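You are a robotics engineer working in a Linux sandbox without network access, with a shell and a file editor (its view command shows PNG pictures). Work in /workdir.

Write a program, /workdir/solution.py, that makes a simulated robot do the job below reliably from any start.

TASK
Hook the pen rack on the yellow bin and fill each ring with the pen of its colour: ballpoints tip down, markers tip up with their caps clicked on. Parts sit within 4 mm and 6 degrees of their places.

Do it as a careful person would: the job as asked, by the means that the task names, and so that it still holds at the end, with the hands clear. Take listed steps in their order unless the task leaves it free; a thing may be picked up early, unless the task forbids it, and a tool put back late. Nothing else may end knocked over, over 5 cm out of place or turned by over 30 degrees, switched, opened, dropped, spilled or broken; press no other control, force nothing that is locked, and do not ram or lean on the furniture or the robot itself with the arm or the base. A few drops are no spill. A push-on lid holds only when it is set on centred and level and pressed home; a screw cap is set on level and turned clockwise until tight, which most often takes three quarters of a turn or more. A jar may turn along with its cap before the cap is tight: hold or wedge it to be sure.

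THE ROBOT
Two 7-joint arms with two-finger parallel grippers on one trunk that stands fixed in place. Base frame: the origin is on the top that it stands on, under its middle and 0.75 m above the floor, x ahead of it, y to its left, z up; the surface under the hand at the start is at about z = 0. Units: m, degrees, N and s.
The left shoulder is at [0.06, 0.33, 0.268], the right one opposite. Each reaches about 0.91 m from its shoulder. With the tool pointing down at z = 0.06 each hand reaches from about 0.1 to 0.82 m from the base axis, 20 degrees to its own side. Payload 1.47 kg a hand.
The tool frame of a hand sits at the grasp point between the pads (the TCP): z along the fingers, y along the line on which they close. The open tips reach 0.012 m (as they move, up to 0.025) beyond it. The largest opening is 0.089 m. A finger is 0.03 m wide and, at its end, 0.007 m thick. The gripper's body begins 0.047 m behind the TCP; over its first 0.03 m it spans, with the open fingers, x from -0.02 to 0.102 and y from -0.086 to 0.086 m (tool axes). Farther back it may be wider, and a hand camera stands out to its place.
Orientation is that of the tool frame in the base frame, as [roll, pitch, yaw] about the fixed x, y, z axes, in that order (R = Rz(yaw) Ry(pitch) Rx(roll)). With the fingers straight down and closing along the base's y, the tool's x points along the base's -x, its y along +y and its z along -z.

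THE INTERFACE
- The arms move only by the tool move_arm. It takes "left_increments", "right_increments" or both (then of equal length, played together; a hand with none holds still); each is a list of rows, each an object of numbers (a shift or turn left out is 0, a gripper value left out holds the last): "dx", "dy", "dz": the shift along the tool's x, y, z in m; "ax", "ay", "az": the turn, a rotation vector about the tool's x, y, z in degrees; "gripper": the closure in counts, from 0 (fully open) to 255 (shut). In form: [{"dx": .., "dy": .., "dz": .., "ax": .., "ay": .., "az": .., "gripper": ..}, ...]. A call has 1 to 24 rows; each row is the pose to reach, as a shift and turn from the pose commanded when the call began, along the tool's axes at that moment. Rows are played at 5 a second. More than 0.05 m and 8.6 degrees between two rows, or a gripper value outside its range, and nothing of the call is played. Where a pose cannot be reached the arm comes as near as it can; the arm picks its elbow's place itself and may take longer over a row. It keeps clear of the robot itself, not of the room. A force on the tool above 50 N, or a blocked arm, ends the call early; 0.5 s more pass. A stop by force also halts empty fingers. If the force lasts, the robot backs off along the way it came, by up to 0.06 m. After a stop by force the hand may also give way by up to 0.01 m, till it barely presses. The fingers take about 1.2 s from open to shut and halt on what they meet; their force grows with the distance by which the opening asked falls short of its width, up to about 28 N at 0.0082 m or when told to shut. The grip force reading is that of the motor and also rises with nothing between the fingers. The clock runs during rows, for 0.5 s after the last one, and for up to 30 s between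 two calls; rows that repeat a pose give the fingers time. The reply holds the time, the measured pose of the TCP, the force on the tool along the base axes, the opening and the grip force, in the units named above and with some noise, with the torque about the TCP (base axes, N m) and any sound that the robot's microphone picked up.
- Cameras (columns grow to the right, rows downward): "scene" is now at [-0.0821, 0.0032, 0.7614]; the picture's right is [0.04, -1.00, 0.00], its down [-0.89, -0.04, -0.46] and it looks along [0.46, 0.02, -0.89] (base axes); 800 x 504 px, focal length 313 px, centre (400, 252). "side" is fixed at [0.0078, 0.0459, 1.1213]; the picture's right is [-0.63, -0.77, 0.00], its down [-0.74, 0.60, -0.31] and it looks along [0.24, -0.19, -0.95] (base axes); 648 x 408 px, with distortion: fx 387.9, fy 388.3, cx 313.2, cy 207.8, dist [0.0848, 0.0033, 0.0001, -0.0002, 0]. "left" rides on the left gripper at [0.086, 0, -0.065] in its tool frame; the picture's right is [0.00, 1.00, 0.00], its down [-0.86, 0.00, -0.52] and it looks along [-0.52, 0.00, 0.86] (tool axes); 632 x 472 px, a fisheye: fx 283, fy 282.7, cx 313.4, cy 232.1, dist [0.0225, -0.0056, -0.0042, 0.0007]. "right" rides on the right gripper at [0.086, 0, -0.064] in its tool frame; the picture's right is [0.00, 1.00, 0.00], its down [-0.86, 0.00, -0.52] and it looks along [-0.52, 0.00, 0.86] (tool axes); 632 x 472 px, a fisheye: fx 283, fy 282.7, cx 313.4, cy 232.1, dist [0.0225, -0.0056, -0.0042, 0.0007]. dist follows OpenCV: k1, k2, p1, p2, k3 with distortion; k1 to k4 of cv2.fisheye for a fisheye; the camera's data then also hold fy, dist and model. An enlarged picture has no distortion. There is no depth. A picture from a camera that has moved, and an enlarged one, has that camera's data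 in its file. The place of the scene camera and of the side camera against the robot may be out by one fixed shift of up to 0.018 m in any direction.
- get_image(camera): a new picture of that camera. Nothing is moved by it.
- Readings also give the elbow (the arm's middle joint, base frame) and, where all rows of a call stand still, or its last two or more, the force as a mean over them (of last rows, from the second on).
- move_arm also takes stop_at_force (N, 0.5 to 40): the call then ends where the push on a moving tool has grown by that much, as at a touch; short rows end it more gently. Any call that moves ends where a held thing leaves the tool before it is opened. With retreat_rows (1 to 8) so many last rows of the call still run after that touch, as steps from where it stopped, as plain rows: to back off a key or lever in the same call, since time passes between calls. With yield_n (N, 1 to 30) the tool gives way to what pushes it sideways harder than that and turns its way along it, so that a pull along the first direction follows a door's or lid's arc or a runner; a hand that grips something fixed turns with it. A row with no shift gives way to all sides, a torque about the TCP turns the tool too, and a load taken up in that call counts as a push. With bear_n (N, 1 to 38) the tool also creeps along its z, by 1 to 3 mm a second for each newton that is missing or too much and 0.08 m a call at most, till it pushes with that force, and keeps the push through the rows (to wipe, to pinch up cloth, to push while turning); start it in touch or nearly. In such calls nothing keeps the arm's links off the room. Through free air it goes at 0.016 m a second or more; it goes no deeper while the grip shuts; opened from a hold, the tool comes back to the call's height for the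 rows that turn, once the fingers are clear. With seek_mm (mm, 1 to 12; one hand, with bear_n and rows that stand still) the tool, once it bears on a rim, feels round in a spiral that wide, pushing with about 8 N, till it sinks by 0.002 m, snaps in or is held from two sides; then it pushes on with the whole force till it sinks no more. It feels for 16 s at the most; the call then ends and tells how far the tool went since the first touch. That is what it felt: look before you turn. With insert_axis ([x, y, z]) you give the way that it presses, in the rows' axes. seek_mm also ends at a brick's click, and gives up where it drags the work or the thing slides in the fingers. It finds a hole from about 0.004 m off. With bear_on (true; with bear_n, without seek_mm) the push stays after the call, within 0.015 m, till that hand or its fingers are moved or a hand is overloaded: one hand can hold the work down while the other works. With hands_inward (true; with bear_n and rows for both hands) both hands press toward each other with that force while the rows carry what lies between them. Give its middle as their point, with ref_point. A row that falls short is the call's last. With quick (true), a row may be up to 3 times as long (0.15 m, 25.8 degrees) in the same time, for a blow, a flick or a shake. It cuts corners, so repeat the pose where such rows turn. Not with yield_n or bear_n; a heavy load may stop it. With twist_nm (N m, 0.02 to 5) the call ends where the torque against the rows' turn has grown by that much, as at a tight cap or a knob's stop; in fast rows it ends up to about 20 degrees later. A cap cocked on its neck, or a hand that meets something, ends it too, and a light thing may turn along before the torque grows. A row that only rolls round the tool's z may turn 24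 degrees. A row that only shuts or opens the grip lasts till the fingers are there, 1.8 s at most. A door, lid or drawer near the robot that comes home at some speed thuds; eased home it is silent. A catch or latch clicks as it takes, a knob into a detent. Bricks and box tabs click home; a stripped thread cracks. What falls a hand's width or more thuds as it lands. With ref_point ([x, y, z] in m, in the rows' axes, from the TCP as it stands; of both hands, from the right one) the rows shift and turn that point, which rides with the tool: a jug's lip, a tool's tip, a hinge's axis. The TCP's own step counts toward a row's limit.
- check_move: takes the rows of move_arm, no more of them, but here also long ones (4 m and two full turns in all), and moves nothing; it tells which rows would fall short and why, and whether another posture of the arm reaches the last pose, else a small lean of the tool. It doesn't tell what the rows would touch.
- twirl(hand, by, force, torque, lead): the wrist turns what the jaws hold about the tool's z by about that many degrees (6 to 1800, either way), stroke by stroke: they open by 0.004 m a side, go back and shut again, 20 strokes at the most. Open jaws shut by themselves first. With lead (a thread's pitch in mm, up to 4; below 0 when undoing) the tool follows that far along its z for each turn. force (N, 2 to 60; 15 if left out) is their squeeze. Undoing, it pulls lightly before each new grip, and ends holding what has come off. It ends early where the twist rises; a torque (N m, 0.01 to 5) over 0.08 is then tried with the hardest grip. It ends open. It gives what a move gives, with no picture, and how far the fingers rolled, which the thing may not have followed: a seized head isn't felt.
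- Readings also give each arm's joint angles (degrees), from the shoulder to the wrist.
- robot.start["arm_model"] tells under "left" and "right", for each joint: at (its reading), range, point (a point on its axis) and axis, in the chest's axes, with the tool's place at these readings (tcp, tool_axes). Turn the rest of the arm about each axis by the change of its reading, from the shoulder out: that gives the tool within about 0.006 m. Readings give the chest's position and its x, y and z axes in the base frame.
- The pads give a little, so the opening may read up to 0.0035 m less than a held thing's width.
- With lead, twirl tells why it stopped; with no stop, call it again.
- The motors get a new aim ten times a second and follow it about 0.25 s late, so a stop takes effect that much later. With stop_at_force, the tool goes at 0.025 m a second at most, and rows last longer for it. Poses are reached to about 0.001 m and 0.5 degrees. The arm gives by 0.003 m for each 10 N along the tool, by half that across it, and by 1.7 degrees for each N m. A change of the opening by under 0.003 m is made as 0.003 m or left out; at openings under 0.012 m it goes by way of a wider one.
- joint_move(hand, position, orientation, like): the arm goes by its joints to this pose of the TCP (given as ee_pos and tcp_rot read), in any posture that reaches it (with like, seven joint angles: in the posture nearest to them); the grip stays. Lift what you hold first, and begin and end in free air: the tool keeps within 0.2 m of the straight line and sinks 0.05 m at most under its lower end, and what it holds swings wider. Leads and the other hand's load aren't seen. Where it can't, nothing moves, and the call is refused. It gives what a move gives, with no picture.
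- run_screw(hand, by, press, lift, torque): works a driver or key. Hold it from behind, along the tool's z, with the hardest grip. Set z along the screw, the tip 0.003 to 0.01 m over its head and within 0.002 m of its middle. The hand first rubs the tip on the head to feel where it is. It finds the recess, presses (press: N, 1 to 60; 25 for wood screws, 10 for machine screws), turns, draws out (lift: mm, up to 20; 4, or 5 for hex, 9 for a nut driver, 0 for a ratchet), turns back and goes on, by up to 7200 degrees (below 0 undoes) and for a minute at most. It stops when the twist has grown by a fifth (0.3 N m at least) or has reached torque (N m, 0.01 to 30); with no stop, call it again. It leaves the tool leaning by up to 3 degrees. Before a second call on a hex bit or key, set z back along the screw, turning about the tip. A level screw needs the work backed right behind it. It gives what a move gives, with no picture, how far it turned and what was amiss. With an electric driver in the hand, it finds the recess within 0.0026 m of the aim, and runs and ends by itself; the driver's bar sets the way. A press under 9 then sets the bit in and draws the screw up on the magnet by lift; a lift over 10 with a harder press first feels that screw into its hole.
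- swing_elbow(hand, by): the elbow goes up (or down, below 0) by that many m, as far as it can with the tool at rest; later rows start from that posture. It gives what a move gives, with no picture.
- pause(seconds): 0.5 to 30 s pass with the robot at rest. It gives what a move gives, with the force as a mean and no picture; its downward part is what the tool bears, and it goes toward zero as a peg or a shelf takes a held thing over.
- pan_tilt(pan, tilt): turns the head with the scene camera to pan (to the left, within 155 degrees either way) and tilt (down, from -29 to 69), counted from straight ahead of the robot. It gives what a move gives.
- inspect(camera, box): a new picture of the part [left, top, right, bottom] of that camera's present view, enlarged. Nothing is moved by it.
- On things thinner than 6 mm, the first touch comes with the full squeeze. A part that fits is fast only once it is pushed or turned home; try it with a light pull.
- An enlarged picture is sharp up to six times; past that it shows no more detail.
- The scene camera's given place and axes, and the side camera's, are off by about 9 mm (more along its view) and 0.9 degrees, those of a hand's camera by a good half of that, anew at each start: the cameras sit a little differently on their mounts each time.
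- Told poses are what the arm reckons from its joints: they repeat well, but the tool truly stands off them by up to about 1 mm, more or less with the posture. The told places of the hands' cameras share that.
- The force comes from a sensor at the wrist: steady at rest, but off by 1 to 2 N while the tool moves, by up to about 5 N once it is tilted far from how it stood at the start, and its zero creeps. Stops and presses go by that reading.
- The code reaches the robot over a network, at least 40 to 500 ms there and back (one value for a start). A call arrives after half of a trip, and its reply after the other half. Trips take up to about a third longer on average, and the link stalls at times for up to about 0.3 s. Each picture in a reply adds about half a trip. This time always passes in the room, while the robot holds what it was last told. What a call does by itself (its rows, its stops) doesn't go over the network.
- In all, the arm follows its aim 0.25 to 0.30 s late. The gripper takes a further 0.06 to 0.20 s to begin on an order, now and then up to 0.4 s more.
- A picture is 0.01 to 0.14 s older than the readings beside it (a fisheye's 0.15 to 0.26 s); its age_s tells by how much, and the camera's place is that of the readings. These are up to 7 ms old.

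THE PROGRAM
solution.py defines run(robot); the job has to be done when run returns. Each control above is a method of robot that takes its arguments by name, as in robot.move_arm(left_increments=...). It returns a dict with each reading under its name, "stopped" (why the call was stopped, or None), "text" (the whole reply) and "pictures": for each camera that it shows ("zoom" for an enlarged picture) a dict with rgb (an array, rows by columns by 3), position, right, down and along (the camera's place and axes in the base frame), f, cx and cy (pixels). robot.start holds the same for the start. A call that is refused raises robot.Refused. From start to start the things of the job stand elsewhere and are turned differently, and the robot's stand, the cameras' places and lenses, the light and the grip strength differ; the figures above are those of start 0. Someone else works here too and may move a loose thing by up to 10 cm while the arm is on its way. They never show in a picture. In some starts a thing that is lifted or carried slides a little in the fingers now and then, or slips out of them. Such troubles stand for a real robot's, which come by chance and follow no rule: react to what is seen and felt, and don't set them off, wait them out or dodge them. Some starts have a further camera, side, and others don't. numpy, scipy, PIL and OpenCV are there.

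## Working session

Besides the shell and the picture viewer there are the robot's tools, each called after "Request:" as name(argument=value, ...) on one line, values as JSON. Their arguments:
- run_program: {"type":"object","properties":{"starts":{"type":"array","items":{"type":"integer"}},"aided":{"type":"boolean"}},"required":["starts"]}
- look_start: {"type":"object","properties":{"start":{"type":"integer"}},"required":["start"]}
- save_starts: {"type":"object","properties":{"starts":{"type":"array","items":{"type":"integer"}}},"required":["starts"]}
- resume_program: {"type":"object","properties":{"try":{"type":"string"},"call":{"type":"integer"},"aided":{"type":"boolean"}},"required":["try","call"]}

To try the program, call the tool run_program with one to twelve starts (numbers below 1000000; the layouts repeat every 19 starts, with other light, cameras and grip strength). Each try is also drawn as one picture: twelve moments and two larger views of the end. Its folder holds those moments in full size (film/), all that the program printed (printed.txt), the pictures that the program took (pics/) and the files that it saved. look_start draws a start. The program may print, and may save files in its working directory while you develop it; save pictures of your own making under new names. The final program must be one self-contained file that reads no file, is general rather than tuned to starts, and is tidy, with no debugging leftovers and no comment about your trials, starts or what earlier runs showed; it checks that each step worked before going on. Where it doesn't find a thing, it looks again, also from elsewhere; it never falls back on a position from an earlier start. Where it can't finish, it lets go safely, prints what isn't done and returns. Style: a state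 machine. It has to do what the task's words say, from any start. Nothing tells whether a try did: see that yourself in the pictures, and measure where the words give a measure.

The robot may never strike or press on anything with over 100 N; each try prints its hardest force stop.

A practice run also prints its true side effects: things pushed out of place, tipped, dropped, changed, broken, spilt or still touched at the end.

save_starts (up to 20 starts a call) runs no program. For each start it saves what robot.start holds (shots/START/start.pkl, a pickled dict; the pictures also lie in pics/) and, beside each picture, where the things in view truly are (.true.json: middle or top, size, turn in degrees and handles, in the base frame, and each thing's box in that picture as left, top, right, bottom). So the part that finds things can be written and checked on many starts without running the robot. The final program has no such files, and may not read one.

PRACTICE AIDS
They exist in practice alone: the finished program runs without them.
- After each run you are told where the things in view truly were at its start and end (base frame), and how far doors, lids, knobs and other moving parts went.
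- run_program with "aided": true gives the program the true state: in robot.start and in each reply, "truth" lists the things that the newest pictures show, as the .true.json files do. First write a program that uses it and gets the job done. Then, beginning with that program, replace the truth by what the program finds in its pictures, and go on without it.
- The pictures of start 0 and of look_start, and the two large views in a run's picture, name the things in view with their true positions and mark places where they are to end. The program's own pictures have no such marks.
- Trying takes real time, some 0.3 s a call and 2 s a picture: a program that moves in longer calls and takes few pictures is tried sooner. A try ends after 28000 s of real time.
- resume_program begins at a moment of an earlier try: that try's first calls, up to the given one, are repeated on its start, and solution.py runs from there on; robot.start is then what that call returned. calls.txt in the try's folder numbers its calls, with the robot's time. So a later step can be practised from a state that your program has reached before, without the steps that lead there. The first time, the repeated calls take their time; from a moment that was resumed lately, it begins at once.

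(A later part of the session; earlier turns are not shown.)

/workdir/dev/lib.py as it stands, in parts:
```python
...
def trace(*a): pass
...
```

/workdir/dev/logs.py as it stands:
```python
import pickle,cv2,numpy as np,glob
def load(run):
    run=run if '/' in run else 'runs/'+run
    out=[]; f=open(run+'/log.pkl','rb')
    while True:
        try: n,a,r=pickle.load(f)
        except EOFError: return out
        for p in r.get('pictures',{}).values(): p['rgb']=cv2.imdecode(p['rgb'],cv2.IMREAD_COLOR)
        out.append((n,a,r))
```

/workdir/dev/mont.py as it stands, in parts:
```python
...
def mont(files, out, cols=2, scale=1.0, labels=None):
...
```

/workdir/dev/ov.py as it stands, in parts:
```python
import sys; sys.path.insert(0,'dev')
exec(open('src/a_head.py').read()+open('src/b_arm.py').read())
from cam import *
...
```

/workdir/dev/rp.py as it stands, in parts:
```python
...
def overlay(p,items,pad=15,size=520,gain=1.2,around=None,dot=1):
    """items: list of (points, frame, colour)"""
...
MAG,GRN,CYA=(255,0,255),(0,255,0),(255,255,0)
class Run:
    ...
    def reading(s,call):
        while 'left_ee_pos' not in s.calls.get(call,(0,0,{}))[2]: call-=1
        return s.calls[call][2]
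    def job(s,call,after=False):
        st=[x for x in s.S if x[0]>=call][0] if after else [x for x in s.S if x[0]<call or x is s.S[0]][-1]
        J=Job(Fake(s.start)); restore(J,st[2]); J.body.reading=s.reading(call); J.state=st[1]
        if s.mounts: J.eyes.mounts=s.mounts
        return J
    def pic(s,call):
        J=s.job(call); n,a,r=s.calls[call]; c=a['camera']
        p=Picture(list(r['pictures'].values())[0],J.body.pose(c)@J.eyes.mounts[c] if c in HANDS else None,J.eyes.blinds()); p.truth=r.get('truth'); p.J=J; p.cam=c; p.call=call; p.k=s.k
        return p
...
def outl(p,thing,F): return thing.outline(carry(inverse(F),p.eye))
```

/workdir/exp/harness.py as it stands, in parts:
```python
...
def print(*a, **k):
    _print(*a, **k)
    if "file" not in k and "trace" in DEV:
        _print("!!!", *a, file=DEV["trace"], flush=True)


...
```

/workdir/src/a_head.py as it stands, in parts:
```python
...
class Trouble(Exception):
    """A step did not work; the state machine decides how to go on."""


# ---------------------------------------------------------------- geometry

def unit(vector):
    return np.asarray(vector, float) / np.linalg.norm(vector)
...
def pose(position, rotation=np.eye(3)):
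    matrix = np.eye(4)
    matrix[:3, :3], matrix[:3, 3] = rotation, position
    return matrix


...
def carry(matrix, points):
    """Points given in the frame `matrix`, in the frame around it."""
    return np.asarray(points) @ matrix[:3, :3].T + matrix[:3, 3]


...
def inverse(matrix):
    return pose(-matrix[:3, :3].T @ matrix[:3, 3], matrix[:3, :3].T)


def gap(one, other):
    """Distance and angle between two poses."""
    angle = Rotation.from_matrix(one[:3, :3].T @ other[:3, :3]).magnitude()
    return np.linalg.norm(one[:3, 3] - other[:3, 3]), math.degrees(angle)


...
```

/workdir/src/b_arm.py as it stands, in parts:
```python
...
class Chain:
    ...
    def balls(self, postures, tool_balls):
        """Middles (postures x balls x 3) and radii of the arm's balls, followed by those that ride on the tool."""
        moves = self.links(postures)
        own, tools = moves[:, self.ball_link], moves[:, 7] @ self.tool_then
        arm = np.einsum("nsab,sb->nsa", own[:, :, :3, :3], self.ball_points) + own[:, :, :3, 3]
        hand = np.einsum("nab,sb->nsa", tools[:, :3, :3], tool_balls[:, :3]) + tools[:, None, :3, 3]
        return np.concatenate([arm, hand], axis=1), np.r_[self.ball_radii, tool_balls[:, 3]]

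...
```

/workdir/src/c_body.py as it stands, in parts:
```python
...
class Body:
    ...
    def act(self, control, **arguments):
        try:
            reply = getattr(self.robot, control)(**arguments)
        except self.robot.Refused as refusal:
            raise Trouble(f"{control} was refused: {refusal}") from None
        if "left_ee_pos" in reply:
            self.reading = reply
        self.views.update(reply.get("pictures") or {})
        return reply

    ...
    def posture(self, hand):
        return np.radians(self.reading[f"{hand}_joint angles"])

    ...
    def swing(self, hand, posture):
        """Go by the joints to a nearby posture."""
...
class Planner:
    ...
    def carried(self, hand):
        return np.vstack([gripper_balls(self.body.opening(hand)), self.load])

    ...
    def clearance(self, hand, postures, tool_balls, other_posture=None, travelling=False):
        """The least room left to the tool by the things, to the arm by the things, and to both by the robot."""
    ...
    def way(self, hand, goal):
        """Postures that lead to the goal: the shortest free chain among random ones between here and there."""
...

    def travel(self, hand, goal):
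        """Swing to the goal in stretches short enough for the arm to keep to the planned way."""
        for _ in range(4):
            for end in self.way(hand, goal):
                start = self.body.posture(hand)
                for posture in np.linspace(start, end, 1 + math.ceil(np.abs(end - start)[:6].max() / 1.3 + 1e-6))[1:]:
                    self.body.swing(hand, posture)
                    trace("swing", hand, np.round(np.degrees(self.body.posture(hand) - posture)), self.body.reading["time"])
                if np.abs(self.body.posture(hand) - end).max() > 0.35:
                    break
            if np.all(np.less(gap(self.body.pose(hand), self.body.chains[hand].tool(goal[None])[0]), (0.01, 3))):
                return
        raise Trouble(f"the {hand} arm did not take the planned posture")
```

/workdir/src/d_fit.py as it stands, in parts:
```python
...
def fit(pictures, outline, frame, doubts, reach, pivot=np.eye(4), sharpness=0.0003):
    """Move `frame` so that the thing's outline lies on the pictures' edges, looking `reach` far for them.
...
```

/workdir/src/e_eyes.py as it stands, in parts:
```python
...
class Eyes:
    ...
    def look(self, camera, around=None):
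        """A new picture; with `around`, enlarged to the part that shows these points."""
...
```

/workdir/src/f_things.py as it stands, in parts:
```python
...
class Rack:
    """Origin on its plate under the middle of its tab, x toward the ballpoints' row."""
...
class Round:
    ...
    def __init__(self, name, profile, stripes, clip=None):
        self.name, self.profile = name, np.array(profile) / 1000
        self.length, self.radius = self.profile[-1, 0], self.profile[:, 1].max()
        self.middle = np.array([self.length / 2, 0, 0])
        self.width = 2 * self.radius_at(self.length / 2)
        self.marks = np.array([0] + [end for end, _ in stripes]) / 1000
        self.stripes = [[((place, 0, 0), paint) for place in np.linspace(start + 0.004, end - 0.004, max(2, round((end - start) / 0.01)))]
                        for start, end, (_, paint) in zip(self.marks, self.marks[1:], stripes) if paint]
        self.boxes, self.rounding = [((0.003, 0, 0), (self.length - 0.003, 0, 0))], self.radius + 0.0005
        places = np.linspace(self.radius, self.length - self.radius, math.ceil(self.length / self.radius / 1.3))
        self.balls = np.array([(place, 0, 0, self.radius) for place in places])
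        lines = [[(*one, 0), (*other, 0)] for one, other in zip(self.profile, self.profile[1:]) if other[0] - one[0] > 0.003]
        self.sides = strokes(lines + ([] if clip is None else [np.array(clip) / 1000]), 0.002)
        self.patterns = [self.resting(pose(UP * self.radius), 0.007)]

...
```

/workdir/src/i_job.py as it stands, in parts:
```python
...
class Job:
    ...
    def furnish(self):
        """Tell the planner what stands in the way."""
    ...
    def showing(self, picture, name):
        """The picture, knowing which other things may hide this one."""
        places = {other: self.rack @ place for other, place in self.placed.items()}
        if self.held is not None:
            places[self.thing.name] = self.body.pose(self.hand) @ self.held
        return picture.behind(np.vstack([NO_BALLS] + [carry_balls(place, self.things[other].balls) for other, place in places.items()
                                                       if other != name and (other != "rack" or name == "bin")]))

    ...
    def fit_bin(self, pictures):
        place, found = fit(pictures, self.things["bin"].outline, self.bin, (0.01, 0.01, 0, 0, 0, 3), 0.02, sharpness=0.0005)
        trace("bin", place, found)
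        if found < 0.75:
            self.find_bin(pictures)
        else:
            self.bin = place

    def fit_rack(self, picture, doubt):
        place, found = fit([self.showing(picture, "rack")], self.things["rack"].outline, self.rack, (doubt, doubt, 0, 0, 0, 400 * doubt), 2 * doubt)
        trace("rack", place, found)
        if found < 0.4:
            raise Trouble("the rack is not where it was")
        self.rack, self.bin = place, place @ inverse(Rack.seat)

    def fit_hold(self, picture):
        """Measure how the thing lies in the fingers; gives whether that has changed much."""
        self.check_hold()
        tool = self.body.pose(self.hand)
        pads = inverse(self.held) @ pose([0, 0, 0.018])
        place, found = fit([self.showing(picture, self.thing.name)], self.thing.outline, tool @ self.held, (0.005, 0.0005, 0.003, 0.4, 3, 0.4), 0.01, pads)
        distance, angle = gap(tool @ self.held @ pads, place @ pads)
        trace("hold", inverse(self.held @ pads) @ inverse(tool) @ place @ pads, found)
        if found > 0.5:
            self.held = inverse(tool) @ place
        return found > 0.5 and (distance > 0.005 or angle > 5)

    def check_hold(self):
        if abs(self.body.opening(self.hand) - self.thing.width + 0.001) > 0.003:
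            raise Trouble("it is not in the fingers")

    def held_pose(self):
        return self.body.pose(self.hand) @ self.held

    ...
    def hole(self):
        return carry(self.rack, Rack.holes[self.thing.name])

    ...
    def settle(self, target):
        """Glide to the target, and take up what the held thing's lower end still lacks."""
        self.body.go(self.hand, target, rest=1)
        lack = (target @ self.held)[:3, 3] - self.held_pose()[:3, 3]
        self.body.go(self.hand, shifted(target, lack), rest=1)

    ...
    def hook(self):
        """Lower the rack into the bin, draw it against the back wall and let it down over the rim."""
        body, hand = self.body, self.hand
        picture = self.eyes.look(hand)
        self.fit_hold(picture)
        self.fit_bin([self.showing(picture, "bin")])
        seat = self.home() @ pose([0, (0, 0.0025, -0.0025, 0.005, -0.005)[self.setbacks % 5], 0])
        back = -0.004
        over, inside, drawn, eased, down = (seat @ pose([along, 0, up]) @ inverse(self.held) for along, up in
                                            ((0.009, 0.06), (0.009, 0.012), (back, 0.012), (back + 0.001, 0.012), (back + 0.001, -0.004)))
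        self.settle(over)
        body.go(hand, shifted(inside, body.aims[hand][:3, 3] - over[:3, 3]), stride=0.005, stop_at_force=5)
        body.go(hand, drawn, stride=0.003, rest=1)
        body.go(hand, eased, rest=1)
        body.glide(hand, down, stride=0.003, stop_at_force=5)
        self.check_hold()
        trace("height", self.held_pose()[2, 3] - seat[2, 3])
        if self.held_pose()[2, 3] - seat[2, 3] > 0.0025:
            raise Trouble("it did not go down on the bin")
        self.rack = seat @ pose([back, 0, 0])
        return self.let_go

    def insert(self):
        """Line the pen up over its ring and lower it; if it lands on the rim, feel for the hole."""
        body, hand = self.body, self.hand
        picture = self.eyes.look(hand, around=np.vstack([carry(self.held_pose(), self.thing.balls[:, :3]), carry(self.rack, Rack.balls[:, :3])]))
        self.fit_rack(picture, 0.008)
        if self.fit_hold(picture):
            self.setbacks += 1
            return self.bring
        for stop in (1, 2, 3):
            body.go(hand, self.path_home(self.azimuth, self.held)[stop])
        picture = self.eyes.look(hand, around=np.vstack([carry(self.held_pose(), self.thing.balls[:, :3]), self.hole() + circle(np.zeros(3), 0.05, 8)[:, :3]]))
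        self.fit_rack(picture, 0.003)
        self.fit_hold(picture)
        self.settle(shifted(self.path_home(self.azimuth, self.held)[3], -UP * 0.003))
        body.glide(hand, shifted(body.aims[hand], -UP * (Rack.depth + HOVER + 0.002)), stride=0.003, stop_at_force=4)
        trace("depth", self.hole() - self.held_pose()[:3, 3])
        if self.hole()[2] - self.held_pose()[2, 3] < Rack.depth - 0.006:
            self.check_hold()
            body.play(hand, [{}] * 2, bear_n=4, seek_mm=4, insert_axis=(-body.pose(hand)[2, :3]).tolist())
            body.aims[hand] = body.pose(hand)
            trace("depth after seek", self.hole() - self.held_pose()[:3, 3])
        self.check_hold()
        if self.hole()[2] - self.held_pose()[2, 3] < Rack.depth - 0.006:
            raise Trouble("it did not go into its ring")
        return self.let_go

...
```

Request:
resume_program(try="019_start2", call=27, aided=true)

```text
start 2: the program ran to its end; ended at 209 s after 80 calls; force stops 0; side effects: teal marker is still touched; picture: runs/020_start2/film.png
truly, at the start (base frame, m): pen rack middle [0.54, 0.169, 0.038], turned -99.0 degrees; permanent marker middle [0.249, 0.101, 0.009], turned 4.0 degrees; chart marker middle [0.271, -0.24, 0.008], turned -173.0 degrees; chart marker middle [0.216, -0.306, 0.008], turned 99.0 degrees; chart marker middle [0.19, 0.255, 0.009], turned -74.0 degrees; ballpoint pen middle [0.273, 0.256, 0.005], turned 155.0 degrees; ballpoint pen middle [0.203, -0.119, 0.005], turned 175.0 degrees; ballpoint pen middle [0.444, 0.28, 0.005], turned -106.0 degrees; ballpoint pen middle [0.256, -0.121, 0.005], turned 1.0 degrees; marker cap middle [0.492, -0.305, 0.021], turned -34.0 degrees; marker cap middle [0.441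, -0.301, 0.021], turned 6.0 degrees; mains module middle [0.33, -0.52, 0.023], turned -90.0 degrees; outlet cover middle [0.24, -0.77, 0.012], turned -90.0 degrees; barrier middle [0.25, -0.52, 0.021], turned -90.0 degrees; outlet chassis middle [0.35, -0.77, 0.027], turned -90.0 degrees; video module middle [0.41, -0.52, 0.023], turned -90.0 degrees
truly, at the end (base frame, m): pen rack middle [0.377, -0.031, 0.106], turned -89.0 degrees; permanent marker middle [0.324, -0.011, 0.14], turned -29.0 degrees; chart marker middle [0.271, -0.24, 0.008], turned -173.0 degrees; chart marker middle [0.216, -0.306, 0.008], turned 99.0 degrees; chart marker middle [0.432, -0.004, 0.159], turned -107.0 degrees; ballpoint pen middle [0.273, 0.256, 0.005], turned 155.0 degrees; ballpoint pen middle [0.203, -0.119, 0.005], turned 175.0 degrees; ballpoint pen middle [0.444, 0.28, 0.005], turned -106.0 degrees; ballpoint pen middle [0.256, -0.121, 0.005], turned 1.0 degrees; marker cap middle [0.492, -0.305, 0.021], turned -34.0 degrees; marker cap middle [0.441, -0.301, 0.021], turned 6.0 degrees; marker cap middle [0.434, 0.002, 0.213], turned -107.0 degrees; marker cap middle [0.325, -0.01, 0.194], turned -29.0 degrees; parts bin middle [0.377, -0.097, 0.055], turned -89.0 degrees; cable box lid middle [0.506, -0.1, -0.001], turned to -0.0 degrees (shut 0.0, open 105.0); blue pen button middle [0.376, 0.299, 0.005], slid to -0.0 (shut 0.0, open 0.005)
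truly, parts that move: white pen button slides from 0 (shut) to 5 (open) mm: -0 at the start, -0 to -0 on the way, -0 at the end; clear pen button slides from 0 (shut) to 5 (open) mm: -0 at the start, -0 to -0 on the way, -0 at the end; cable box lid turns from 0 (shut) to 105 (open) degrees: -0 at the start, -0 to -0 on the way, -0 at the end; red pen button slides from 0 (shut) to 5 (open) mm: -0 at the start, -0 to -0 on the way, -0 at the end; blue pen button slides from 0 (shut) to 5 (open) mm: -0 at the start, -0 to -0 on the way, -0 at the end
teal: it did not go into its ring
teal: it did not go into its ring
sim 208 s, real 227 s, calls 107
```

```bash
cd /workdir; cat > dev/tr.sh <<'EOF'
#!/bin/bash
grep -v " swing " runs/$1*/trace.txt | sed -e 's/: the force on the tool changed by.*//' -e 's/  */ /g' -e 's/(worth=[^)]*)//' | cut -c1-${W:-170} | awk -v a=${2:-0} -v b=${3:-99999} '{n=($1=="---")?$2:($1=="!!!"?n:$1)} n>=a&&n<=b'
EOF
chmod +x dev/tr.sh; dev/tr.sh 020
```

```text
--- 27 t=64 real=0 bring rack left
 27 deliveries [(cost=0.2247 hand=left choice=0)]
--- 28 t=66 real=2 hook rack left
 30 hold <[-0.5 -1.2 0.6] rv[ 0. -0.1 0.2] yaw0.2> 0.9659
 30 bin <[381.8 -85.6 0. ] rv[ 0. 0. -89.8] yaw-89.8> 1.0000
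 36 stopped stopped in row 6 (left hand)
 36 height -0.0009
--- 36 t=77 real=22 let_go rack left
--- 39 t=80 real=26 check rack left
 41 bin <[381.2 -83.5 0. ] rv[ 0. 0. -89.] yaw-89.0> 0.8836
 41 check <[-0.8 1.8 -1. ] rv[-0.1 0.1 -0.6] yaw-0.6> 0.9237
--- 41 t=82 real=29 choose rack left
--- 41 t=82 real=29 find black left
--- 41 t=82 real=29 approach black left
 41 sighting  (cost=1.1201 hand=left grip=(kind=0 cost=0.0000))
--- 42 t=86 real=35 examine black left
 44 rest <[246.1 168.1 8.8] rv[ 0. 0. -86.7] yaw-86.7> 0.9045 
--- 44 t=87 real=40 grasp black left
 47 stopped stopped in row 5 (left hand)
 47 touch -0.0010
--- 50 t=99 real=52 bring black left
 50 deliveries [(cost=0.7023 hand=left choice=60.3763) (cost=0.8139 hand=left choice=45.3763) (cost=0.9235 hand=left choice=75.3763)]
--- 52 t=103 real=58 insert black left
 54 rack <[382.4 -28.9 114. ] rv[ 0. 0. -89.] yaw-89.0> 0.7175
 54 hold <[-1.6 0.3 1.1] rv[ 0. -0.3 0.2] yaw0.2> 0.8075
 59 rack <[382. -28.1 114. ] rv[ 0. 0. -89.3] yaw-89.3> 0.7121
 59 hold <[-3.9 -0.2 -6.8] rv[ 0. -9.6 0.3] yaw0.3> 0.4966
 62 stopped stopped in row 4 (left hand)
 62 depth [-0.0003 0.001 0.0011]
 63 depth after seek [-0. -0.0012 0.043 ]
--- 63 t=122 real=89 let_go black left
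--- 67 t=126 real=95 check black left
 69 rack <[382.2 -28.2 114. ] rv[ 0. 0. -89.6] yaw-89.6> 0.6940
 69 check <[-2.3 0.4 1. ] rv[-0. 2. -0.4] yaw-0.4> 0.6517
--- 69 t=127 real=97 choose black left
--- 69 t=127 real=97 find teal left
--- 69 t=127 real=97 approach teal left
 69 sighting  (cost=3.3417 hand=left grip=(kind=12 cost=0.4716))
--- 72 t=134 real=104 examine teal left
 74 rest <[171.8 321.1 8.8] rv[ 0. 0. -74.3] yaw-74.3> 0.9157 
--- 74 t=135 real=108 grasp teal left
 77 stopped stopped in row 5 (left hand)
 77 touch -0.0003
--- 80 t=146 real=120 bring teal left
 80 deliveries [(cost=0.4852 hand=left choice=75.4208) (cost=0.5079 hand=left choice=90.4208) (cost=0.7340 hand=left choice=60.4208)]
--- 83 t=152 real=130 insert teal left
 85 rack <[383.3 -27. 114. ] rv[ 0. 0. -89.6] yaw-89.6> 0.7246
 85 hold <[-0.4 0.3 1.1] rv[0.1 0.2 0.1] yaw0.1> 0.6859
 90 rack <[382.6 -27.5 114. ] rv[ 0. 0. -89.7] yaw-89.7> 0.8934
 90 hold <[ 0.8 0.4 -3.5] rv[-0.1 -5.4 -0.5] yaw-0.5> 0.6200
 93 stopped stopped in row 4 (left hand)
 93 depth [0.0005 0.0001 0.0002]
 94 stopped stopped in row 2 (left hand): it sank and bears again, or is held from two sides; the commanded pose is now the measured one
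 94 depth after seek [ 0.0009 -0.0044 0.03 ]
!!! teal: it did not go into its ring
--- 94 t=177 real=178 recover teal left
--- 95 t=178 real=181 bring teal left
 95 deliveries [(cost=0.1981 hand=left choice=75.3367) (cost=0.3416 hand=left choice=90.3367) (cost=0.3853 hand=left choice=60.3367)]
--- 96 t=179 real=183 insert teal left
 98 rack <[381.3 -31.8 114. ] rv[ 0. 0. -89.7] yaw-89.7> 0.7263
 98 hold <[-0.4 -0.5 2.6] rv[0.1 3.8 0.7] yaw0.7> 0.6943
 103 rack <[380.5 -32.4 114. ] rv[ 0. 0. -89.8] yaw-89.8> 0.8907
 103 hold <[ 0.7 0.3 -3.5] rv[-0.1 -5.4 -0.4] yaw-0.4> 0.5600
 106 stopped stopped in row 4 (left hand)
 106 depth [-0.0001 0. 0.0002]
 107 stopped stopped in row 2 (left hand): it sank and bears again, or is held from two sides; the commanded pose is now the measured one
 107 depth after seek [ 0.0004 -0.0031 0.0231]
!!! teal: it did not go into its ring
!!! sim 208 s, real 227 s, calls 107
```

```bash
cd /workdir; cat > dev/v.py <<'EOF'
import sys; sys.path.insert(0,'dev')
from rp import *
R=Run('020'); ims=[]
for c in (54,59,85,90):
    p=R.pic(c); J=p.J; J1=R.job(c,after=True); th=J.thing; T=J.body.pose(J.hand)
    ims.append(overlay(p,[(outl(p,th,T@J.held)[::1],T@J.held,GRN),(outl(p,th,T@J1.held)[::2],T@J1.held,MAG)],size=640,pad=60,gain=1.6))
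mont(ims,'dev/m.png',4,1,['']*6)
EOF
python3 dev/v.py
```

```text
(no output)
```

View /workdir/dev/m.png

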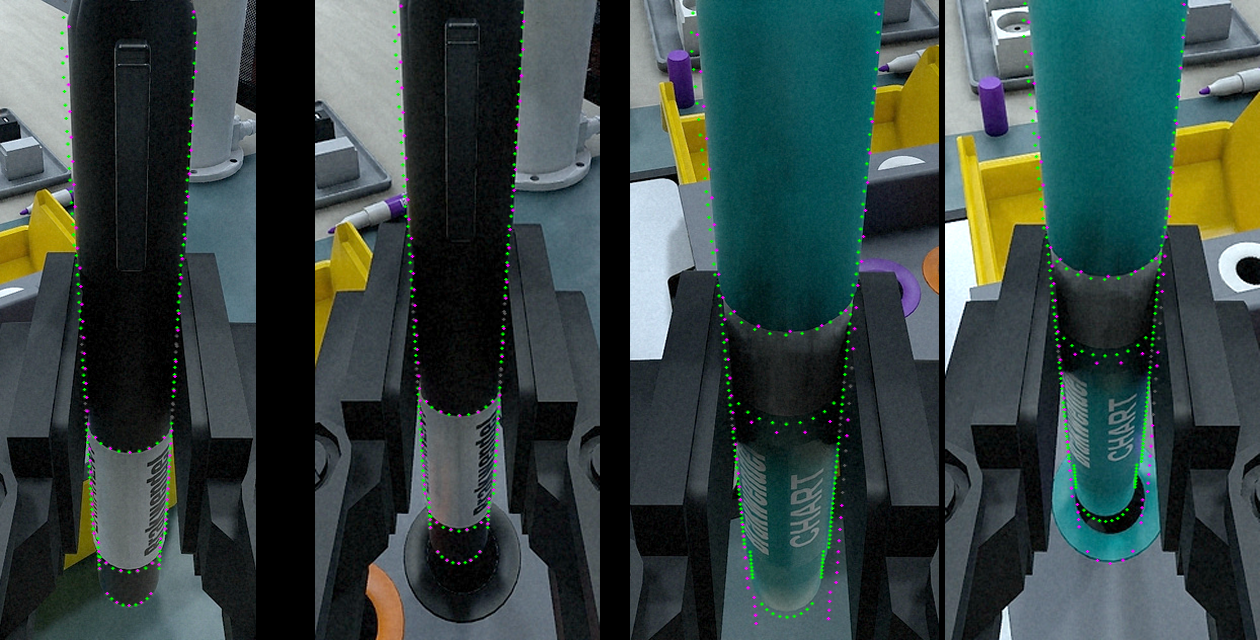

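```bash
cd /workdir; python3 - <<'EOF'
s=open('src/i_job.py').read()
i=s.index("    def fit_hold(self, picture):"); j=s.index("    def check_hold(self):")
s=s[:i]+'''    def fit_hold(self, picture, doubts=(0, 0.0005, 0, 0.4, 0, 0.4), reach=0.002):
        """Measure how the thing lies in the fingers; gives whether that has changed much."""
        self.check_hold()
        tool = self.body.pose(self.hand)
        pads = inverse(self.held) @ pose([0, 0, 0.018])
        place, found = fit([self.showing(picture, self.thing.name)], self.thing.outline, tool @ self.held, doubts, reach, pads)
        distance, angle = gap(tool @ self.held @ pads, place @ pads)
        trace("hold", inverse(self.held @ pads) @ inverse(tool) @ place @ pads, found)
        if found > 0.5:
            self.held = inverse(tool) @ place
        return found > 0.5 and (distance > 0.005 or angle > 5)

'''+s[j:]
s=s.replace('''        picture = self.eyes.look(hand)
        self.fit_hold(picture)
        self.fit_bin(''','''        picture = self.eyes.look(hand)
        self.fit_hold(picture, (0.005, 0.001, 0.003, 0.4, 3, 0.4), 0.01)
        self.fit_bin(''')
s=s.replace("around=np.vstack([carry(self.held_pose(), self.thing.balls[:, :3]), carry(self.rack, Rack.balls[:, :3])]))","around=np.vstack([carry(self.held_pose(), self.thing.surround), carry(self.rack, Rack.balls[:, :3])]))")
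s=s.replace('''        if self.hole()[2] - self.held_pose()[2, 3] < Rack.depth - 0.006:
            self.check_hold()''','''        if self.hole()[2] - self.held_pose()[2, 3] < Rack.depth / 2:
            self.check_hold()''')
s=s.replace('''        if self.hole()[2] - self.held_pose()[2, 3] < Rack.depth - 0.006:
            raise''','''        if self.hole()[2] - self.held_pose()[2, 3] < Rack.depth / 2:
            raise''')
open('src/i_job.py','w').write(s)
s=open('src/f_things.py').read()
s=s.replace('''        lines = [[(*one, 0)''','''        self.surround = np.array(list(itertools.product((-0.008, self.length + 0.008), *[(-self.radius - 0.003, self.radius + 0.003)] * 2)))
        lines = [[(*one, 0)''')
open('src/f_things.py','w').write(s)
EOF
python3 dev/build.py --resume 020_start2 41 choose --stop "job.setbacks>=3"
```

```text
resume at 41 choose
```

Request:
resume_program(try="020_start2", call=41, aided=true)

```text
start 2: the program ran to its end; ended at 252 s after 107 calls; force stops 0; side effects: purple marker is still touched; picture: runs/021_start2/film.png
truly, at the start (base frame, m): pen rack middle [0.54, 0.169, 0.038], turned -99.0 degrees; permanent marker middle [0.249, 0.101, 0.009], turned 4.0 degrees; chart marker middle [0.271, -0.24, 0.008], turned -173.0 degrees; chart marker middle [0.216, -0.306, 0.008], turned 99.0 degrees; chart marker middle [0.19, 0.255, 0.009], turned -74.0 degrees; ballpoint pen middle [0.273, 0.256, 0.005], turned 155.0 degrees; ballpoint pen middle [0.203, -0.119, 0.005], turned 175.0 degrees; ballpoint pen middle [0.444, 0.28, 0.005], turned -106.0 degrees; ballpoint pen middle [0.256, -0.121, 0.005], turned 1.0 degrees; marker cap middle [0.492, -0.305, 0.021], turned -34.0 degrees; marker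 cap middle [0.441, -0.301, 0.021], turned 6.0 degrees; mains module middle [0.33, -0.52, 0.023], turned -90.0 degrees; outlet cover middle [0.24, -0.77, 0.012], turned -90.0 degrees; barrier middle [0.25, -0.52, 0.021], turned -90.0 degrees; outlet chassis middle [0.35, -0.77, 0.027], turned -90.0 degrees; video module middle [0.41, -0.52, 0.023], turned -90.0 degrees
truly, at the end (base frame, m): pen rack middle [0.384, -0.019, 0.106], turned -90.0 degrees; permanent marker middle [0.331, 0.002, 0.14], turned -17.0 degrees; chart marker middle [0.366, 0.001, 0.14], turned -105.0 degrees; chart marker middle [0.541, -0.263, 0.279], turned 19.0 degrees; chart marker middle [0.436, 0.001, 0.14], turned -89.0 degrees; ballpoint pen middle [0.273, 0.256, 0.005], turned 155.0 degrees; ballpoint pen middle [0.203, -0.119, 0.005], turned 175.0 degrees; ballpoint pen middle [0.444, 0.28, 0.005], turned -106.0 degrees; ballpoint pen middle [0.256, -0.121, 0.005], turned 1.0 degrees; marker cap middle [0.492, -0.305, 0.021], turned -34.0 degrees; marker cap middle [0.441, -0.301, 0.021], turned 6.0 degrees; marker cap middle [0.436, 0.001, 0.194], turned -89.0 degrees; mains module middle [0.41, -0.38, 0.023], turned -90.0 degrees; pen bin leaflet middle [0.757, -0.166, 0.133], turned -101.0 degrees; jack carrier middle [0.41, -0.45, 0.023], turned -90.0 degrees; cable box lid middle [0.506, -0.1, -0.001], turned to -0.0 degrees (shut 0.0, open 105.0)
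truly, parts that move: cable box lid turns from 0 (shut) to 105 (open) degrees: -0 at the start, -0 to -0 on the way, -0 at the end; blue pen button slides from 0 (shut) to 5 (open) mm: -0 at the start, -0 to -0 on the way, -0 at the end; red pen button slides from 0 (shut) to 5 (open) mm: -0 at the start, -0 to -0 on the way, -0 at the end; white pen button slides from 0 (shut) to 5 (open) mm: -0 at the start, -0 to -0 on the way, -0 at the end; clear pen button slides from 0 (shut) to 5 (open) mm: -0 at the start, -0 to -0 on the way, -0 at the end
purple: joint_move was refused: it found no way there; nothing moved
purple: joint_move was refused: it found no way there; nothing moved
purple: joint_move was refused: it found no way there; nothing moved
sim 251 s, real 252 s, calls 148
```

```bash
cd /workdir; dev/tr.sh 021; tail -25 runs/021*/trace.txt | cut -c1-200; python3 - <<'EOF'
import sys; sys.path.insert(0,'dev')
from rp import *
R=Run('021')
for c in range(138,149):
    n,a,r=R.calls[c]; print(c,n,{k:np.round(v,2) if k!='hand' and n=='joint_move' else '' for k,v in a.items()},r.get('refused'),r.get('right_joint angles'))
EOF
```

```text
--- 41 t=82 real=0 choose rack left
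--- 41 t=82 real=0 find black left
--- 41 t=82 real=0 approach black left
 41 sighting  (cost=1.0685 hand=left grip=(kind=12 cost=0.1382))
--- 42 t=86 real=5 examine black left
 44 rest <[246.1 168.1 8.8] rv[ 0. 0. -86.6] yaw-86.6> 0.9382 
--- 44 t=87 real=10 grasp black left
 47 stopped stopped in row 6 (left hand)
 47 touch -0.0003
--- 50 t=99 real=22 bring black left
 50 deliveries [(cost=0.3708 hand=left choice=75.3763) (cost=0.4003 hand=left choice=60.3763) (cost=0.5301 hand=left choice=45.3763)]
--- 51 t=103 real=29 insert black left
 53 rack <[382.5 -28. 114. ] rv[ 0. 0. -89.2] yaw-89.2> 0.7269
 53 hold <[ 0. 0.1 -0. ] rv[ 0. -0. 0.] yaw0.0> 0.6453
 58 rack <[382.4 -28.1 114. ] rv[ 0. 0. -89.3] yaw-89.3> 0.8012
 58 hold <[-0. -0.1 0. ] rv[ 0.1 -0. 0.6] yaw0.6> 0.5250
 61 stopped stopped in row 4 (left hand)
 61 depth [-0.0008 0.0006 -0.0004]
 62 stopped stopped in row 2 (left hand): it sank and bears again, or is held from two sides; the commanded pose is now the measured one
 62 depth after seek [-0.0017 -0.002 0.0414]
--- 62 t=122 real=62 let_go black left
--- 66 t=126 real=66 check black left
 68 rack <[383.8 -28.8 114. ] rv[ 0. 0. -89.8] yaw-89.8> 0.6640
 68 check <[-2.9 0.3 1.4] rv[-0. 2.4 -0.7] yaw-0.7> 0.6685
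--- 68 t=127 real=70 choose black left
--- 68 t=127 real=70 find teal left
--- 68 t=127 real=70 approach teal left
 68 sighting  (cost=1.9954 hand=left grip=(kind=22 cost=0.7980))
--- 72 t=137 real=79 examine teal left
 74 rest <[171.4 320.8 8.8] rv[ 0. 0. -74.2] yaw-74.2> 0.8989 
--- 74 t=138 real=84 grasp teal left
 77 stopped stopped in row 5 (left hand)
 77 touch -0.0001
--- 80 t=150 real=95 bring teal left
 80 deliveries [(cost=0.4443 hand=left choice=90.2223) (cost=0.6212 hand=left choice=120.2223) (cost=0.6500 hand=left choice=105.2223)]
--- 82 t=154 real=100 insert teal left
 84 rack <[383.3 -28.2 114. ] rv[ -0. -0. -90.] yaw-90.0> 0.8119
 84 hold <[ 0. 0.3 -0. ] rv[ 0. -0. 0.2] yaw0.2> 0.5896
 89 rack <[383.2 -28.3 114. ] rv[ 0. 0. -90.] yaw-90.0> 0.9266
 89 hold <[-0. -0. -0.] rv[0. 0. 0.] yaw0.0> 0.5938
 92 stopped stopped in row 18 (left hand)
 92 depth [-0.0001 0.0004 0.0424]
--- 92 t=166 real=123 let_go teal left
--- 96 t=170 real=129 check teal left
 98 rack <[384.3 -29.3 114. ] rv[ -0. -0. -90.3] yaw-90.3> 0.6469
 98 check <[-2. 0.3 2.6] rv[-0. 2.7 -0.7] yaw-0.7> 0.6517
--- 98 t=171 real=132 choose teal left
--- 98 t=171 real=132 find orange left
--- 98 t=171 real=132 approach orange left
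 98 sighting  (cost=2.0856 hand=left grip=(kind=0 cost=0.0000))
--- 101 t=178 real=140 examine orange left
 103 rest <[ 202.9 -246.6 8.5] rv[0. 0. 6.2] yaw6.2> 0.9379 
--- 103 t=179 real=144 grasp orange left
 106 stopped stopped in row 5 (left hand)
 106 touch -0.0012
--- 109 t=191 real=158 bring orange left
 109 deliveries [(cost=1.0170 hand=left choice=74.6824) (cost=1.1477 hand=left choice=59.6824) (cost=1.8327 hand=left choice=89.6824)]
--- 111 t=198 real=168 insert orange left
 113 rack <[384.3 -29.1 114. ] rv[ 0. 0. -89.8] yaw-89.8> 0.7288
 113 hold <[-0. 0.3 0. ] rv[0. 0. 0.1] yaw0.1> 0.6842
 118 rack <[383.9 -29.4 114. ] rv[ -0. -0. -90.1] yaw-90.1> 0.9020
 118 hold <[-0. -0.1 0. ] rv[-0. -0. 0.1] yaw0.1> 0.6376
 121 stopped stopped in row 18 (left hand)
 121 depth [0. 0.0005 0.0421]
--- 121 t=210 real=191 let_go orange left
--- 125 t=214 real=198 check orange left
 127 rack <[384.3 -30.5 114. ] rv[ -0. -0. -90.] yaw-90.0> 0.6089
 127 check <[-1.4 -0.2 -3.4] rv[ 0. -1.3 -0.1] yaw-0.1> 0.6832
--- 127 t=216 real=201 choose orange left
--- 127 t=216 real=201 find purple left
--- 127 t=216 real=201 approach purple left
 127 sighting  None
--- 127 t=216 real=202 find purple left
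 127 look at [ 0.6 -0.25 0. ]
--- 133 t=226 real=216 find purple right
--- 133 t=226 real=216 approach purple right
 133 sighting  (cost=2.2464 hand=right grip=(kind=22 cost=0.4646))
--- 136 t=235 real=224 examine purple right
 138 rest <[ 148.7 -314.4 8.5] rv[0. 0. 7.7] yaw7.7> 0.6832 
--- 138 t=236 real=229 grasp purple right
 141 stopped stopped in row 5 (right hand)
 141 touch 0.0002
--- 144 t=248 real=246 bring purple right
 144 deliveries [(cost=0.8010 hand=right choice=-90.0462)]
!!! purple: joint_move was refused: it found no way there; nothing moved
--- 146 t=251 real=251 recover purple right
--- 146 t=251 real=251 bring purple right
 146 deliveries [(cost=0.7489 hand=right choice=-90.0462)]
!!! purple: joint_move was refused: it found no way there; nothing moved
--- 147 t=251 real=252 recover purple right
--- 147 t=251 real=252 bring purple right
 147 deliveries [(cost=0.7195 hand=right choice=-90.0462)]
!!! purple: joint_move was refused: it found no way there; nothing moved
!!! sim 251 s, real 252 s, calls 148
    131 swing right [ 1.  0. -1. -0. -0.  0.  0.] 224.8000
--- 133 t=226 real=216 find purple right
--- 133 t=226 real=216 approach purple right
    133 sighting (worth=0.8350 match=0.9802 grain=0.0031 pose=<[ 141.2 -318.4    8.5] rv[0. 0. 8.] yaw8.0>) (cost=2.2464 hand=right grip=(kind=22 cost=0.4646))
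    134 swing right [-1.  0.  1. -0.  0.  0. -0.] 230.1000
    135 swing right [-4.  1.  3.  0.  1.  2.  0.] 232.9000
    136 swing right [-1.  1.  1.  0.  1.  1. -1.] 234.8000
--- 136 t=235 real=224 examine purple right
    138 rest <[ 148.7 -314.4    8.5] rv[0.  0.  7.7] yaw7.7> 0.6832 (worth=0.8572 match=0.8324 grain=0.0009 pose=<[ 146.  -312.3    8.5] rv[0. 0. 8.] yaw8.0>)
--- 138 t=236 real=229 grasp purple right
    141 stopped stopped in row 5 (right hand): the force on the tool changed by as much as was asked; the commanded pose now lies on the row's line, as far along as the tool got
    141 touch 0.0002
--- 144 t=248 real=246 bring purple right
    144 deliveries [(cost=0.8010 hand=right choice=-90.0462)]
    145 swing right [-4.  5.  1. -0.  3.  5. -0.] 251.2000
!!! purple: joint_move was refused: it found no way there; nothing moved
--- 146 t=251 real=251 recover purple right
--- 146 t=251 real=251 bring purple right
    146 deliveries [(cost=0.7489 hand=right choice=-90.0462)]
!!! purple: joint_move was refused: it found no way there; nothing moved
--- 147 t=251 real=252 recover purple right
--- 147 t=251 real=252 bring purple right
    147 deliveries [(cost=0.7195 hand=right choice=-90.0462)]
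!!! purple: joint_move was refused: it found no way there; nothing moved
!!! sim 251 s, real 252 s, calls 148
138 get_image {'camera': ''} None None
139 move_arm {'right_increments': ''} None [118.4, -48.5, -91.3, 144.7, 138.4, -67.2, -123.5]
140 move_arm {'right_increments': '', 'stop_at_force': ''} None [126.1, -51.7, -102.8, 145.7, 129.7, -60.9, -119.3]
141 move_arm {'right_increments': '', 'stop_at_force': ''} None [127.0, -51.0, -104.3, 145.5, 129.7, -59.7, -119.7]
142 move_arm {'right_increments': ''} None [127.1, -51.0, -104.1, 145.3, 129.9, -59.9, -119.7]
143 move_arm {'right_increments': ''} None [127.2, -51.0, -104.1, 145.3, 129.9, -59.9, -119.7]
144 move_arm {'right_increments': ''} None [110.7, -47.1, -77.6, 140.8, 147.3, -76.8, -126.6]
145 joint_move {'hand': '', 'position': array([ 0.53, -0.27,  0.3 ]), 'like': array([ 82.63, -55.74, -54.01, 145.02,  85.46, -31.14, -97.54]), 'orientation': array([-145.63,  -55.14,  -12.72])} None [78.4, -51.2, -52.6, 144.9, 88.0, -25.9, -97.7]
146 joint_move {'hand': '', 'position': array([ 0.4 , -0.13,  0.24]), 'like': array([  73.17,  -41.06,  -67.25,  150.73,   44.63,   44.32, -114.02]), 'orientation': array([180.  , -67.8 ,  89.95])} it found no way there; nothing moved None
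147 joint_move {'hand': '', 'position': array([ 0.5 , -0.19,  0.37]), 'like': array([  27.  ,  -32.63,  -15.72,  145.82,   81.49,   27.46, -115.49]), 'orientation': array([148.64, -65.48,  80.78])} it found no way there; nothing moved None
148 joint_move {'hand': '', 'position': array([ 0.51, -0.19,  0.36]), 'like': array([  33.49,  -32.24,  -21.79,  145.9 ,   80.76,   26.05, -115.14]), 'orientation': array([154.12, -66.67,  76.04])} it found no way there; nothing moved None
```

```bash
cd /workdir; cat > exp/e7.py <<'EOF'


def EXPERIMENT(job):
    b, hand = job.body, "right"
    ch = b.chains[hand]
    def attempt(tag, q, like=True):
        T = ch.tool(q[None])[0]
        args = dict(hand=hand, position=T[:3, 3].tolist(), orientation=Rotation.from_matrix(T[:3, :3]).as_euler("xyz", degrees=True).tolist())
        if like: args["like"] = np.degrees(q).tolist()
        t0 = b.reading["time"]
        try:
            r = b.act("joint_move", **args); print(tag, "ok", np.round(np.degrees(b.posture(hand))), round(r["time"] - t0, 1), r["text"][:150].replace("\n", " | ")); return True
        except Trouble as e:
            print(tag, e); return False
    q0 = b.posture(hand); goal = np.radians([73.17, -41.06, -67.25, 150.73, 44.63, 44.32, -114.02])
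    job.eyes.look("scene")
    attempt("full", goal)
    for s in (0.1, 0.25, 0.4, 0.55, 0.7, 0.85, 1.0):
        attempt(s, q0 + s * (goal - q0))
    attempt("back", q0)
    attempt("nolike", goal, False)
EOF
python3 dev/build.py --resume 021_start2 146 --exp exp/e7.py
```

```text
resume at 146 recover
```

Request:
resume_program(try="021_start2", call=145, aided=true)

```text
start 2: the program ran to its end; ended at 259 s after 11 calls; force stops 0; side effects: purple marker is still touched; picture: runs/022_start2/film.png
truly, at the start (base frame, m): pen rack middle [0.54, 0.169, 0.038], turned -99.0 degrees; permanent marker middle [0.249, 0.101, 0.009], turned 4.0 degrees; chart marker middle [0.271, -0.24, 0.008], turned -173.0 degrees; chart marker middle [0.216, -0.306, 0.008], turned 99.0 degrees; chart marker middle [0.19, 0.255, 0.009], turned -74.0 degrees; ballpoint pen middle [0.273, 0.256, 0.005], turned 155.0 degrees; ballpoint pen middle [0.203, -0.119, 0.005], turned 175.0 degrees; ballpoint pen middle [0.444, 0.28, 0.005], turned -106.0 degrees; ballpoint pen middle [0.256, -0.121, 0.005], turned 1.0 degrees; marker cap middle [0.492, -0.305, 0.021], turned -34.0 degrees; marker cap middle [0.441, -0.301, 0.021], turned 6.0 degrees; mains module middle [0.33, -0.52, 0.023], turned -90.0 degrees; outlet cover middle [0.24, -0.77, 0.012], turned -90.0 degrees; barrier middle [0.25, -0.52, 0.021], turned -90.0 degrees; outlet chassis middle [0.35, -0.77, 0.027], turned -90.0 degrees; video module middle [0.41, -0.52, 0.023], turned -90.0 degrees
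truly, at the end (base frame, m): pen rack middle [0.384, -0.019, 0.106], turned -90.0 degrees; permanent marker middle [0.331, 0.002, 0.14], turned -16.0 degrees; chart marker middle [0.366, 0.001, 0.14], turned -105.0 degrees; chart marker middle [0.403, -0.109, 0.221], turned 90.0 degrees; chart marker middle [0.436, 0.001, 0.14], turned -91.0 degrees; ballpoint pen middle [0.273, 0.256, 0.005], turned 155.0 degrees; ballpoint pen middle [0.203, -0.119, 0.005], turned 175.0 degrees; ballpoint pen middle [0.444, 0.28, 0.005], turned -106.0 degrees; ballpoint pen middle [0.256, -0.121, 0.005], turned 1.0 degrees; marker cap middle [0.492, -0.305, 0.021], turned -34.0 degrees; marker cap middle [0.441, -0.301, 0.021], turned 6.0 degrees; marker cap middle [0.436, 0.001, 0.194], turned -91.0 degrees; marker cap middle [0.331, 0.003, 0.194], turned -16.0 degrees; parts bin middle [0.383, -0.083, 0.055], turned -90.0 degrees; cable box lid middle [0.506, -0.1, -0.001], turned to -0.0 degrees (shut 0.0, open 105.0); white pen button middle [0.209, -0.049, 0.005], slid to -0.0 (shut 0.0, open 0.005)
truly, parts that move: cable box lid turns from 0 (shut) to 105 (open) degrees: -0 at the start, -0 to -0 on the way, -0 at the end; blue pen button slides from 0 (shut) to 5 (open) mm: -0 at the start, -0 to -0 on the way, -0 at the end; red pen button slides from 0 (shut) to 5 (open) mm: -0 at the start, -0 to -0 on the way, -0 at the end; white pen button slides from 0 (shut) to 5 (open) mm: -0 at the start, -0 to -0 on the way, -0 at the end
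full joint_move was refused: it found no way there; nothing moved
0.1 ok [ 75. -48. -53. 146.  83. -16. -98.] 1.2 time: 250.1 | left_ee_pos: [-0.1933, 0.5854, 0.4194] | left_tcp_rot: [-179.9, 0.0, 44.9] | left_contact_force: [-0.2, 0.4, 0.1] | left_moment: [-0.06, -0.04, 
0.25 ok [  76.  -48.  -56.  146.   77.   -8. -101.] 1.0 time: 251.1 | left_ee_pos: [-0.1933, 0.5854, 0.4194] | left_tcp_rot: [-180.0, 0.0, 44.9] | left_contact_force: [-0.1, 0.4, 0.1] | left_moment: [-0.06, -0.02, 
0.4 ok [  77.  -48.  -59.  148.   67.    2. -101.] 1.0 time: 252.1 | left_ee_pos: [-0.1933, 0.5854, 0.4194] | left_tcp_rot: [-180.0, 0.0, 44.9] | left_contact_force: [-0.3, 0.2, 0.2] | left_moment: [-0.04, -0.05, 
0.55 ok [  76.  -46.  -61.  148.   63.   12. -106.] 1.0 time: 253.1 | left_ee_pos: [-0.1933, 0.5854, 0.4194] | left_tcp_rot: [-180.0, 0.0, 44.9] | left_contact_force: [-0.2, 0.2, 0.2] | left_moment: [-0.04, -0.04, 
0.7 ok [  75.  -44.  -63.  149.   57.   24. -109.] 1.0 time: 254.1 | left_ee_pos: [-0.1933, 0.5854, 0.4194] | left_tcp_rot: [-180.0, 0.0, 44.9] | left_contact_force: [-0.1, 0.2, 0.3] | left_moment: [-0.04, -0.02, 
0.85 ok [  74.  -43.  -65.  150.   52.   34. -112.] 1.8 time: 255.9 | left_ee_pos: [-0.1933, 0.5854, 0.4194] | left_tcp_rot: [-180.0, 0.0, 44.9] | left_contact_force: [-0.2, 0.4, 0.2] | left_moment: [-0.06, -0.04, 
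1.0 ok [  74.  -41.  -68.  151.   44.   44. -114.] 1.9 time: 257.8 | left_ee_pos: [-0.1933, 0.5854, 0.4194] | left_tcp_rot: [-180.0, 0.0, 44.9] | left_contact_force: [0.0, 0.3, 0.3] | left_moment: [-0.05, -0.01, -
back joint_move was refused: it found no way there; nothing moved
nolike ok [  74.  -42.  -68.  151.   44.   44. -114.] 0.8 time: 258.6 | left_ee_pos: [-0.1933, 0.5854, 0.4194] | left_tcp_rot: [-180.0, 0.0, 44.9] | left_contact_force: [-0.2, 0.2, 0.2] | left_moment: [-0.04, -0.04, 
sim 259 s, real 15 s, calls 157
```

```bash
cd /workdir; python3 - <<'EOF'
import sys; sys.path.insert(0,'dev')
from rp import *
R=Run('021'); J=R.job(146); ch=J.body.chains['right']; q0=J.body.posture('right')
for c in (146,147,148):
    g=np.radians(R.calls[c][1]['like']); Q=np.linspace(q0,g,9); T=ch.tool(Q)
    print(T[:,:3,3].round(3).T); J.furnish(); print(np.array(J.planner.clearance('right',Q,J.planner.carried('right'),travelling=True)).round(3))
print(np.degrees(ch.low),np.degrees(ch.high))
EOF
```

```text
[[ 0.526  0.534  0.535  0.528  0.515  0.495  0.469  0.438  0.402]
 [-0.275 -0.252 -0.228 -0.205 -0.182 -0.163 -0.147 -0.135 -0.13 ]
 [ 0.302  0.305  0.305  0.302  0.296  0.286  0.274  0.259  0.243]]
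[[0.088 0.082 0.09  0.101 0.106 0.095 0.076 0.061 0.049]
 [0.21  0.212 0.215 0.218 0.221 0.224 0.227 0.215 0.203]
 [0.126 0.124 0.123 0.122 0.12  0.119 0.117 0.116 0.114]]
[[ 0.526  0.529  0.528  0.526  0.523  0.519  0.514  0.509  0.504]
 [-0.275 -0.272 -0.266 -0.257 -0.245 -0.232 -0.218 -0.204 -0.19 ]
 [ 0.302  0.331  0.355  0.374  0.386  0.391  0.39   0.383  0.371]]
[[0.088 0.093 0.094 0.095 0.1   0.106 0.113 0.12  0.129]
 [0.21  0.217 0.228 0.242 0.259 0.278 0.299 0.318 0.319]
 [0.126 0.125 0.125 0.125 0.125 0.125 0.124 0.124 0.124]]
[[ 0.526  0.529  0.529  0.528  0.525  0.522  0.518  0.512  0.506]
 [-0.275 -0.27  -0.263 -0.253 -0.242 -0.229 -0.216 -0.203 -0.19 ]
 [ 0.302  0.327  0.347  0.362  0.372  0.377  0.376  0.37   0.36 ]]
[[0.088 0.092 0.093 0.094 0.098 0.104 0.111 0.119 0.129]
 [0.21  0.219 0.23  0.244 0.26  0.278 0.298 0.318 0.311]
 [0.126 0.125 0.125 0.125 0.125 0.124 0.124 0.124 0.124]]
[-169. -110. -169.    3. -169.  -89. -169.] [169. 112. 169. 175. 169. 172. 169.]
```

```bash
cd /workdir; python3 - <<'EOF'
s=open('src/a_head.py').read()
s=s.replace('''    """A step did not work; the state machine decides how to go on."""
''','''    """A step did not work; the state machine decides how to go on."""


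class Refusal(Trouble):
    """The robot refused a call, and nothing moved."""
''')
open('src/a_head.py','w').write(s)
s=open('src/c_body.py').read()
s=s.replace('raise Trouble(f"{control} was refused','raise Refusal(f"{control} was refused')
i=s.index("    def travel(self, hand, goal):")
s=s[:i]+'''    def follow(self, hand, end, longest=1.3):
        """Swing straight to a posture, in stretches short enough for the arm to take them on and to keep to them."""
        start = self.body.posture(hand)
        for posture in np.linspace(start, end, 1 + math.ceil(np.abs(end - start)[:6].max() / longest + 1e-6))[1:]:
            try:
                self.body.swing(hand, posture)
                trace("swing", hand, np.round(np.degrees(self.body.posture(hand) - posture)), self.body.reading["time"])
            except Refusal:
                trace("refused", np.round(np.degrees(self.body.posture(hand))), np.round(np.degrees(posture)))
                if longest < 0.2:
                    raise
                self.follow(hand, posture, longest / 3)

    def travel(self, hand, goal):
        """Swing to the goal by a free way; where the arm strays from it, plan again."""
        for _ in range(4):
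            for end in self.way(hand, goal):
                self.follow(hand, end)
                if np.abs(self.body.posture(hand) - end).max() > 0.35:
                    break
            if np.all(np.less(gap(self.body.pose(hand), self.body.chains[hand].tool(goal[None])[0]), (0.01, 3))):
                return
        raise Trouble(f"the {hand} arm did not take the planned posture")
'''
open('src/c_body.py','w').write(s)
s=open('src/i_job.py').read()
s=s.replace('''        self.fit_rack(picture, 0.003)
        self.fit_hold(picture)
        self.settle(shifted''','''        self.fit_rack(picture, 0.003)
        self.settle(shifted''')
open('src/i_job.py','w').write(s)
EOF
python3 dev/build.py --resume 021_start2 146 bring --stop "job.setbacks>=4"
```

```text
resume at 146 bring
```

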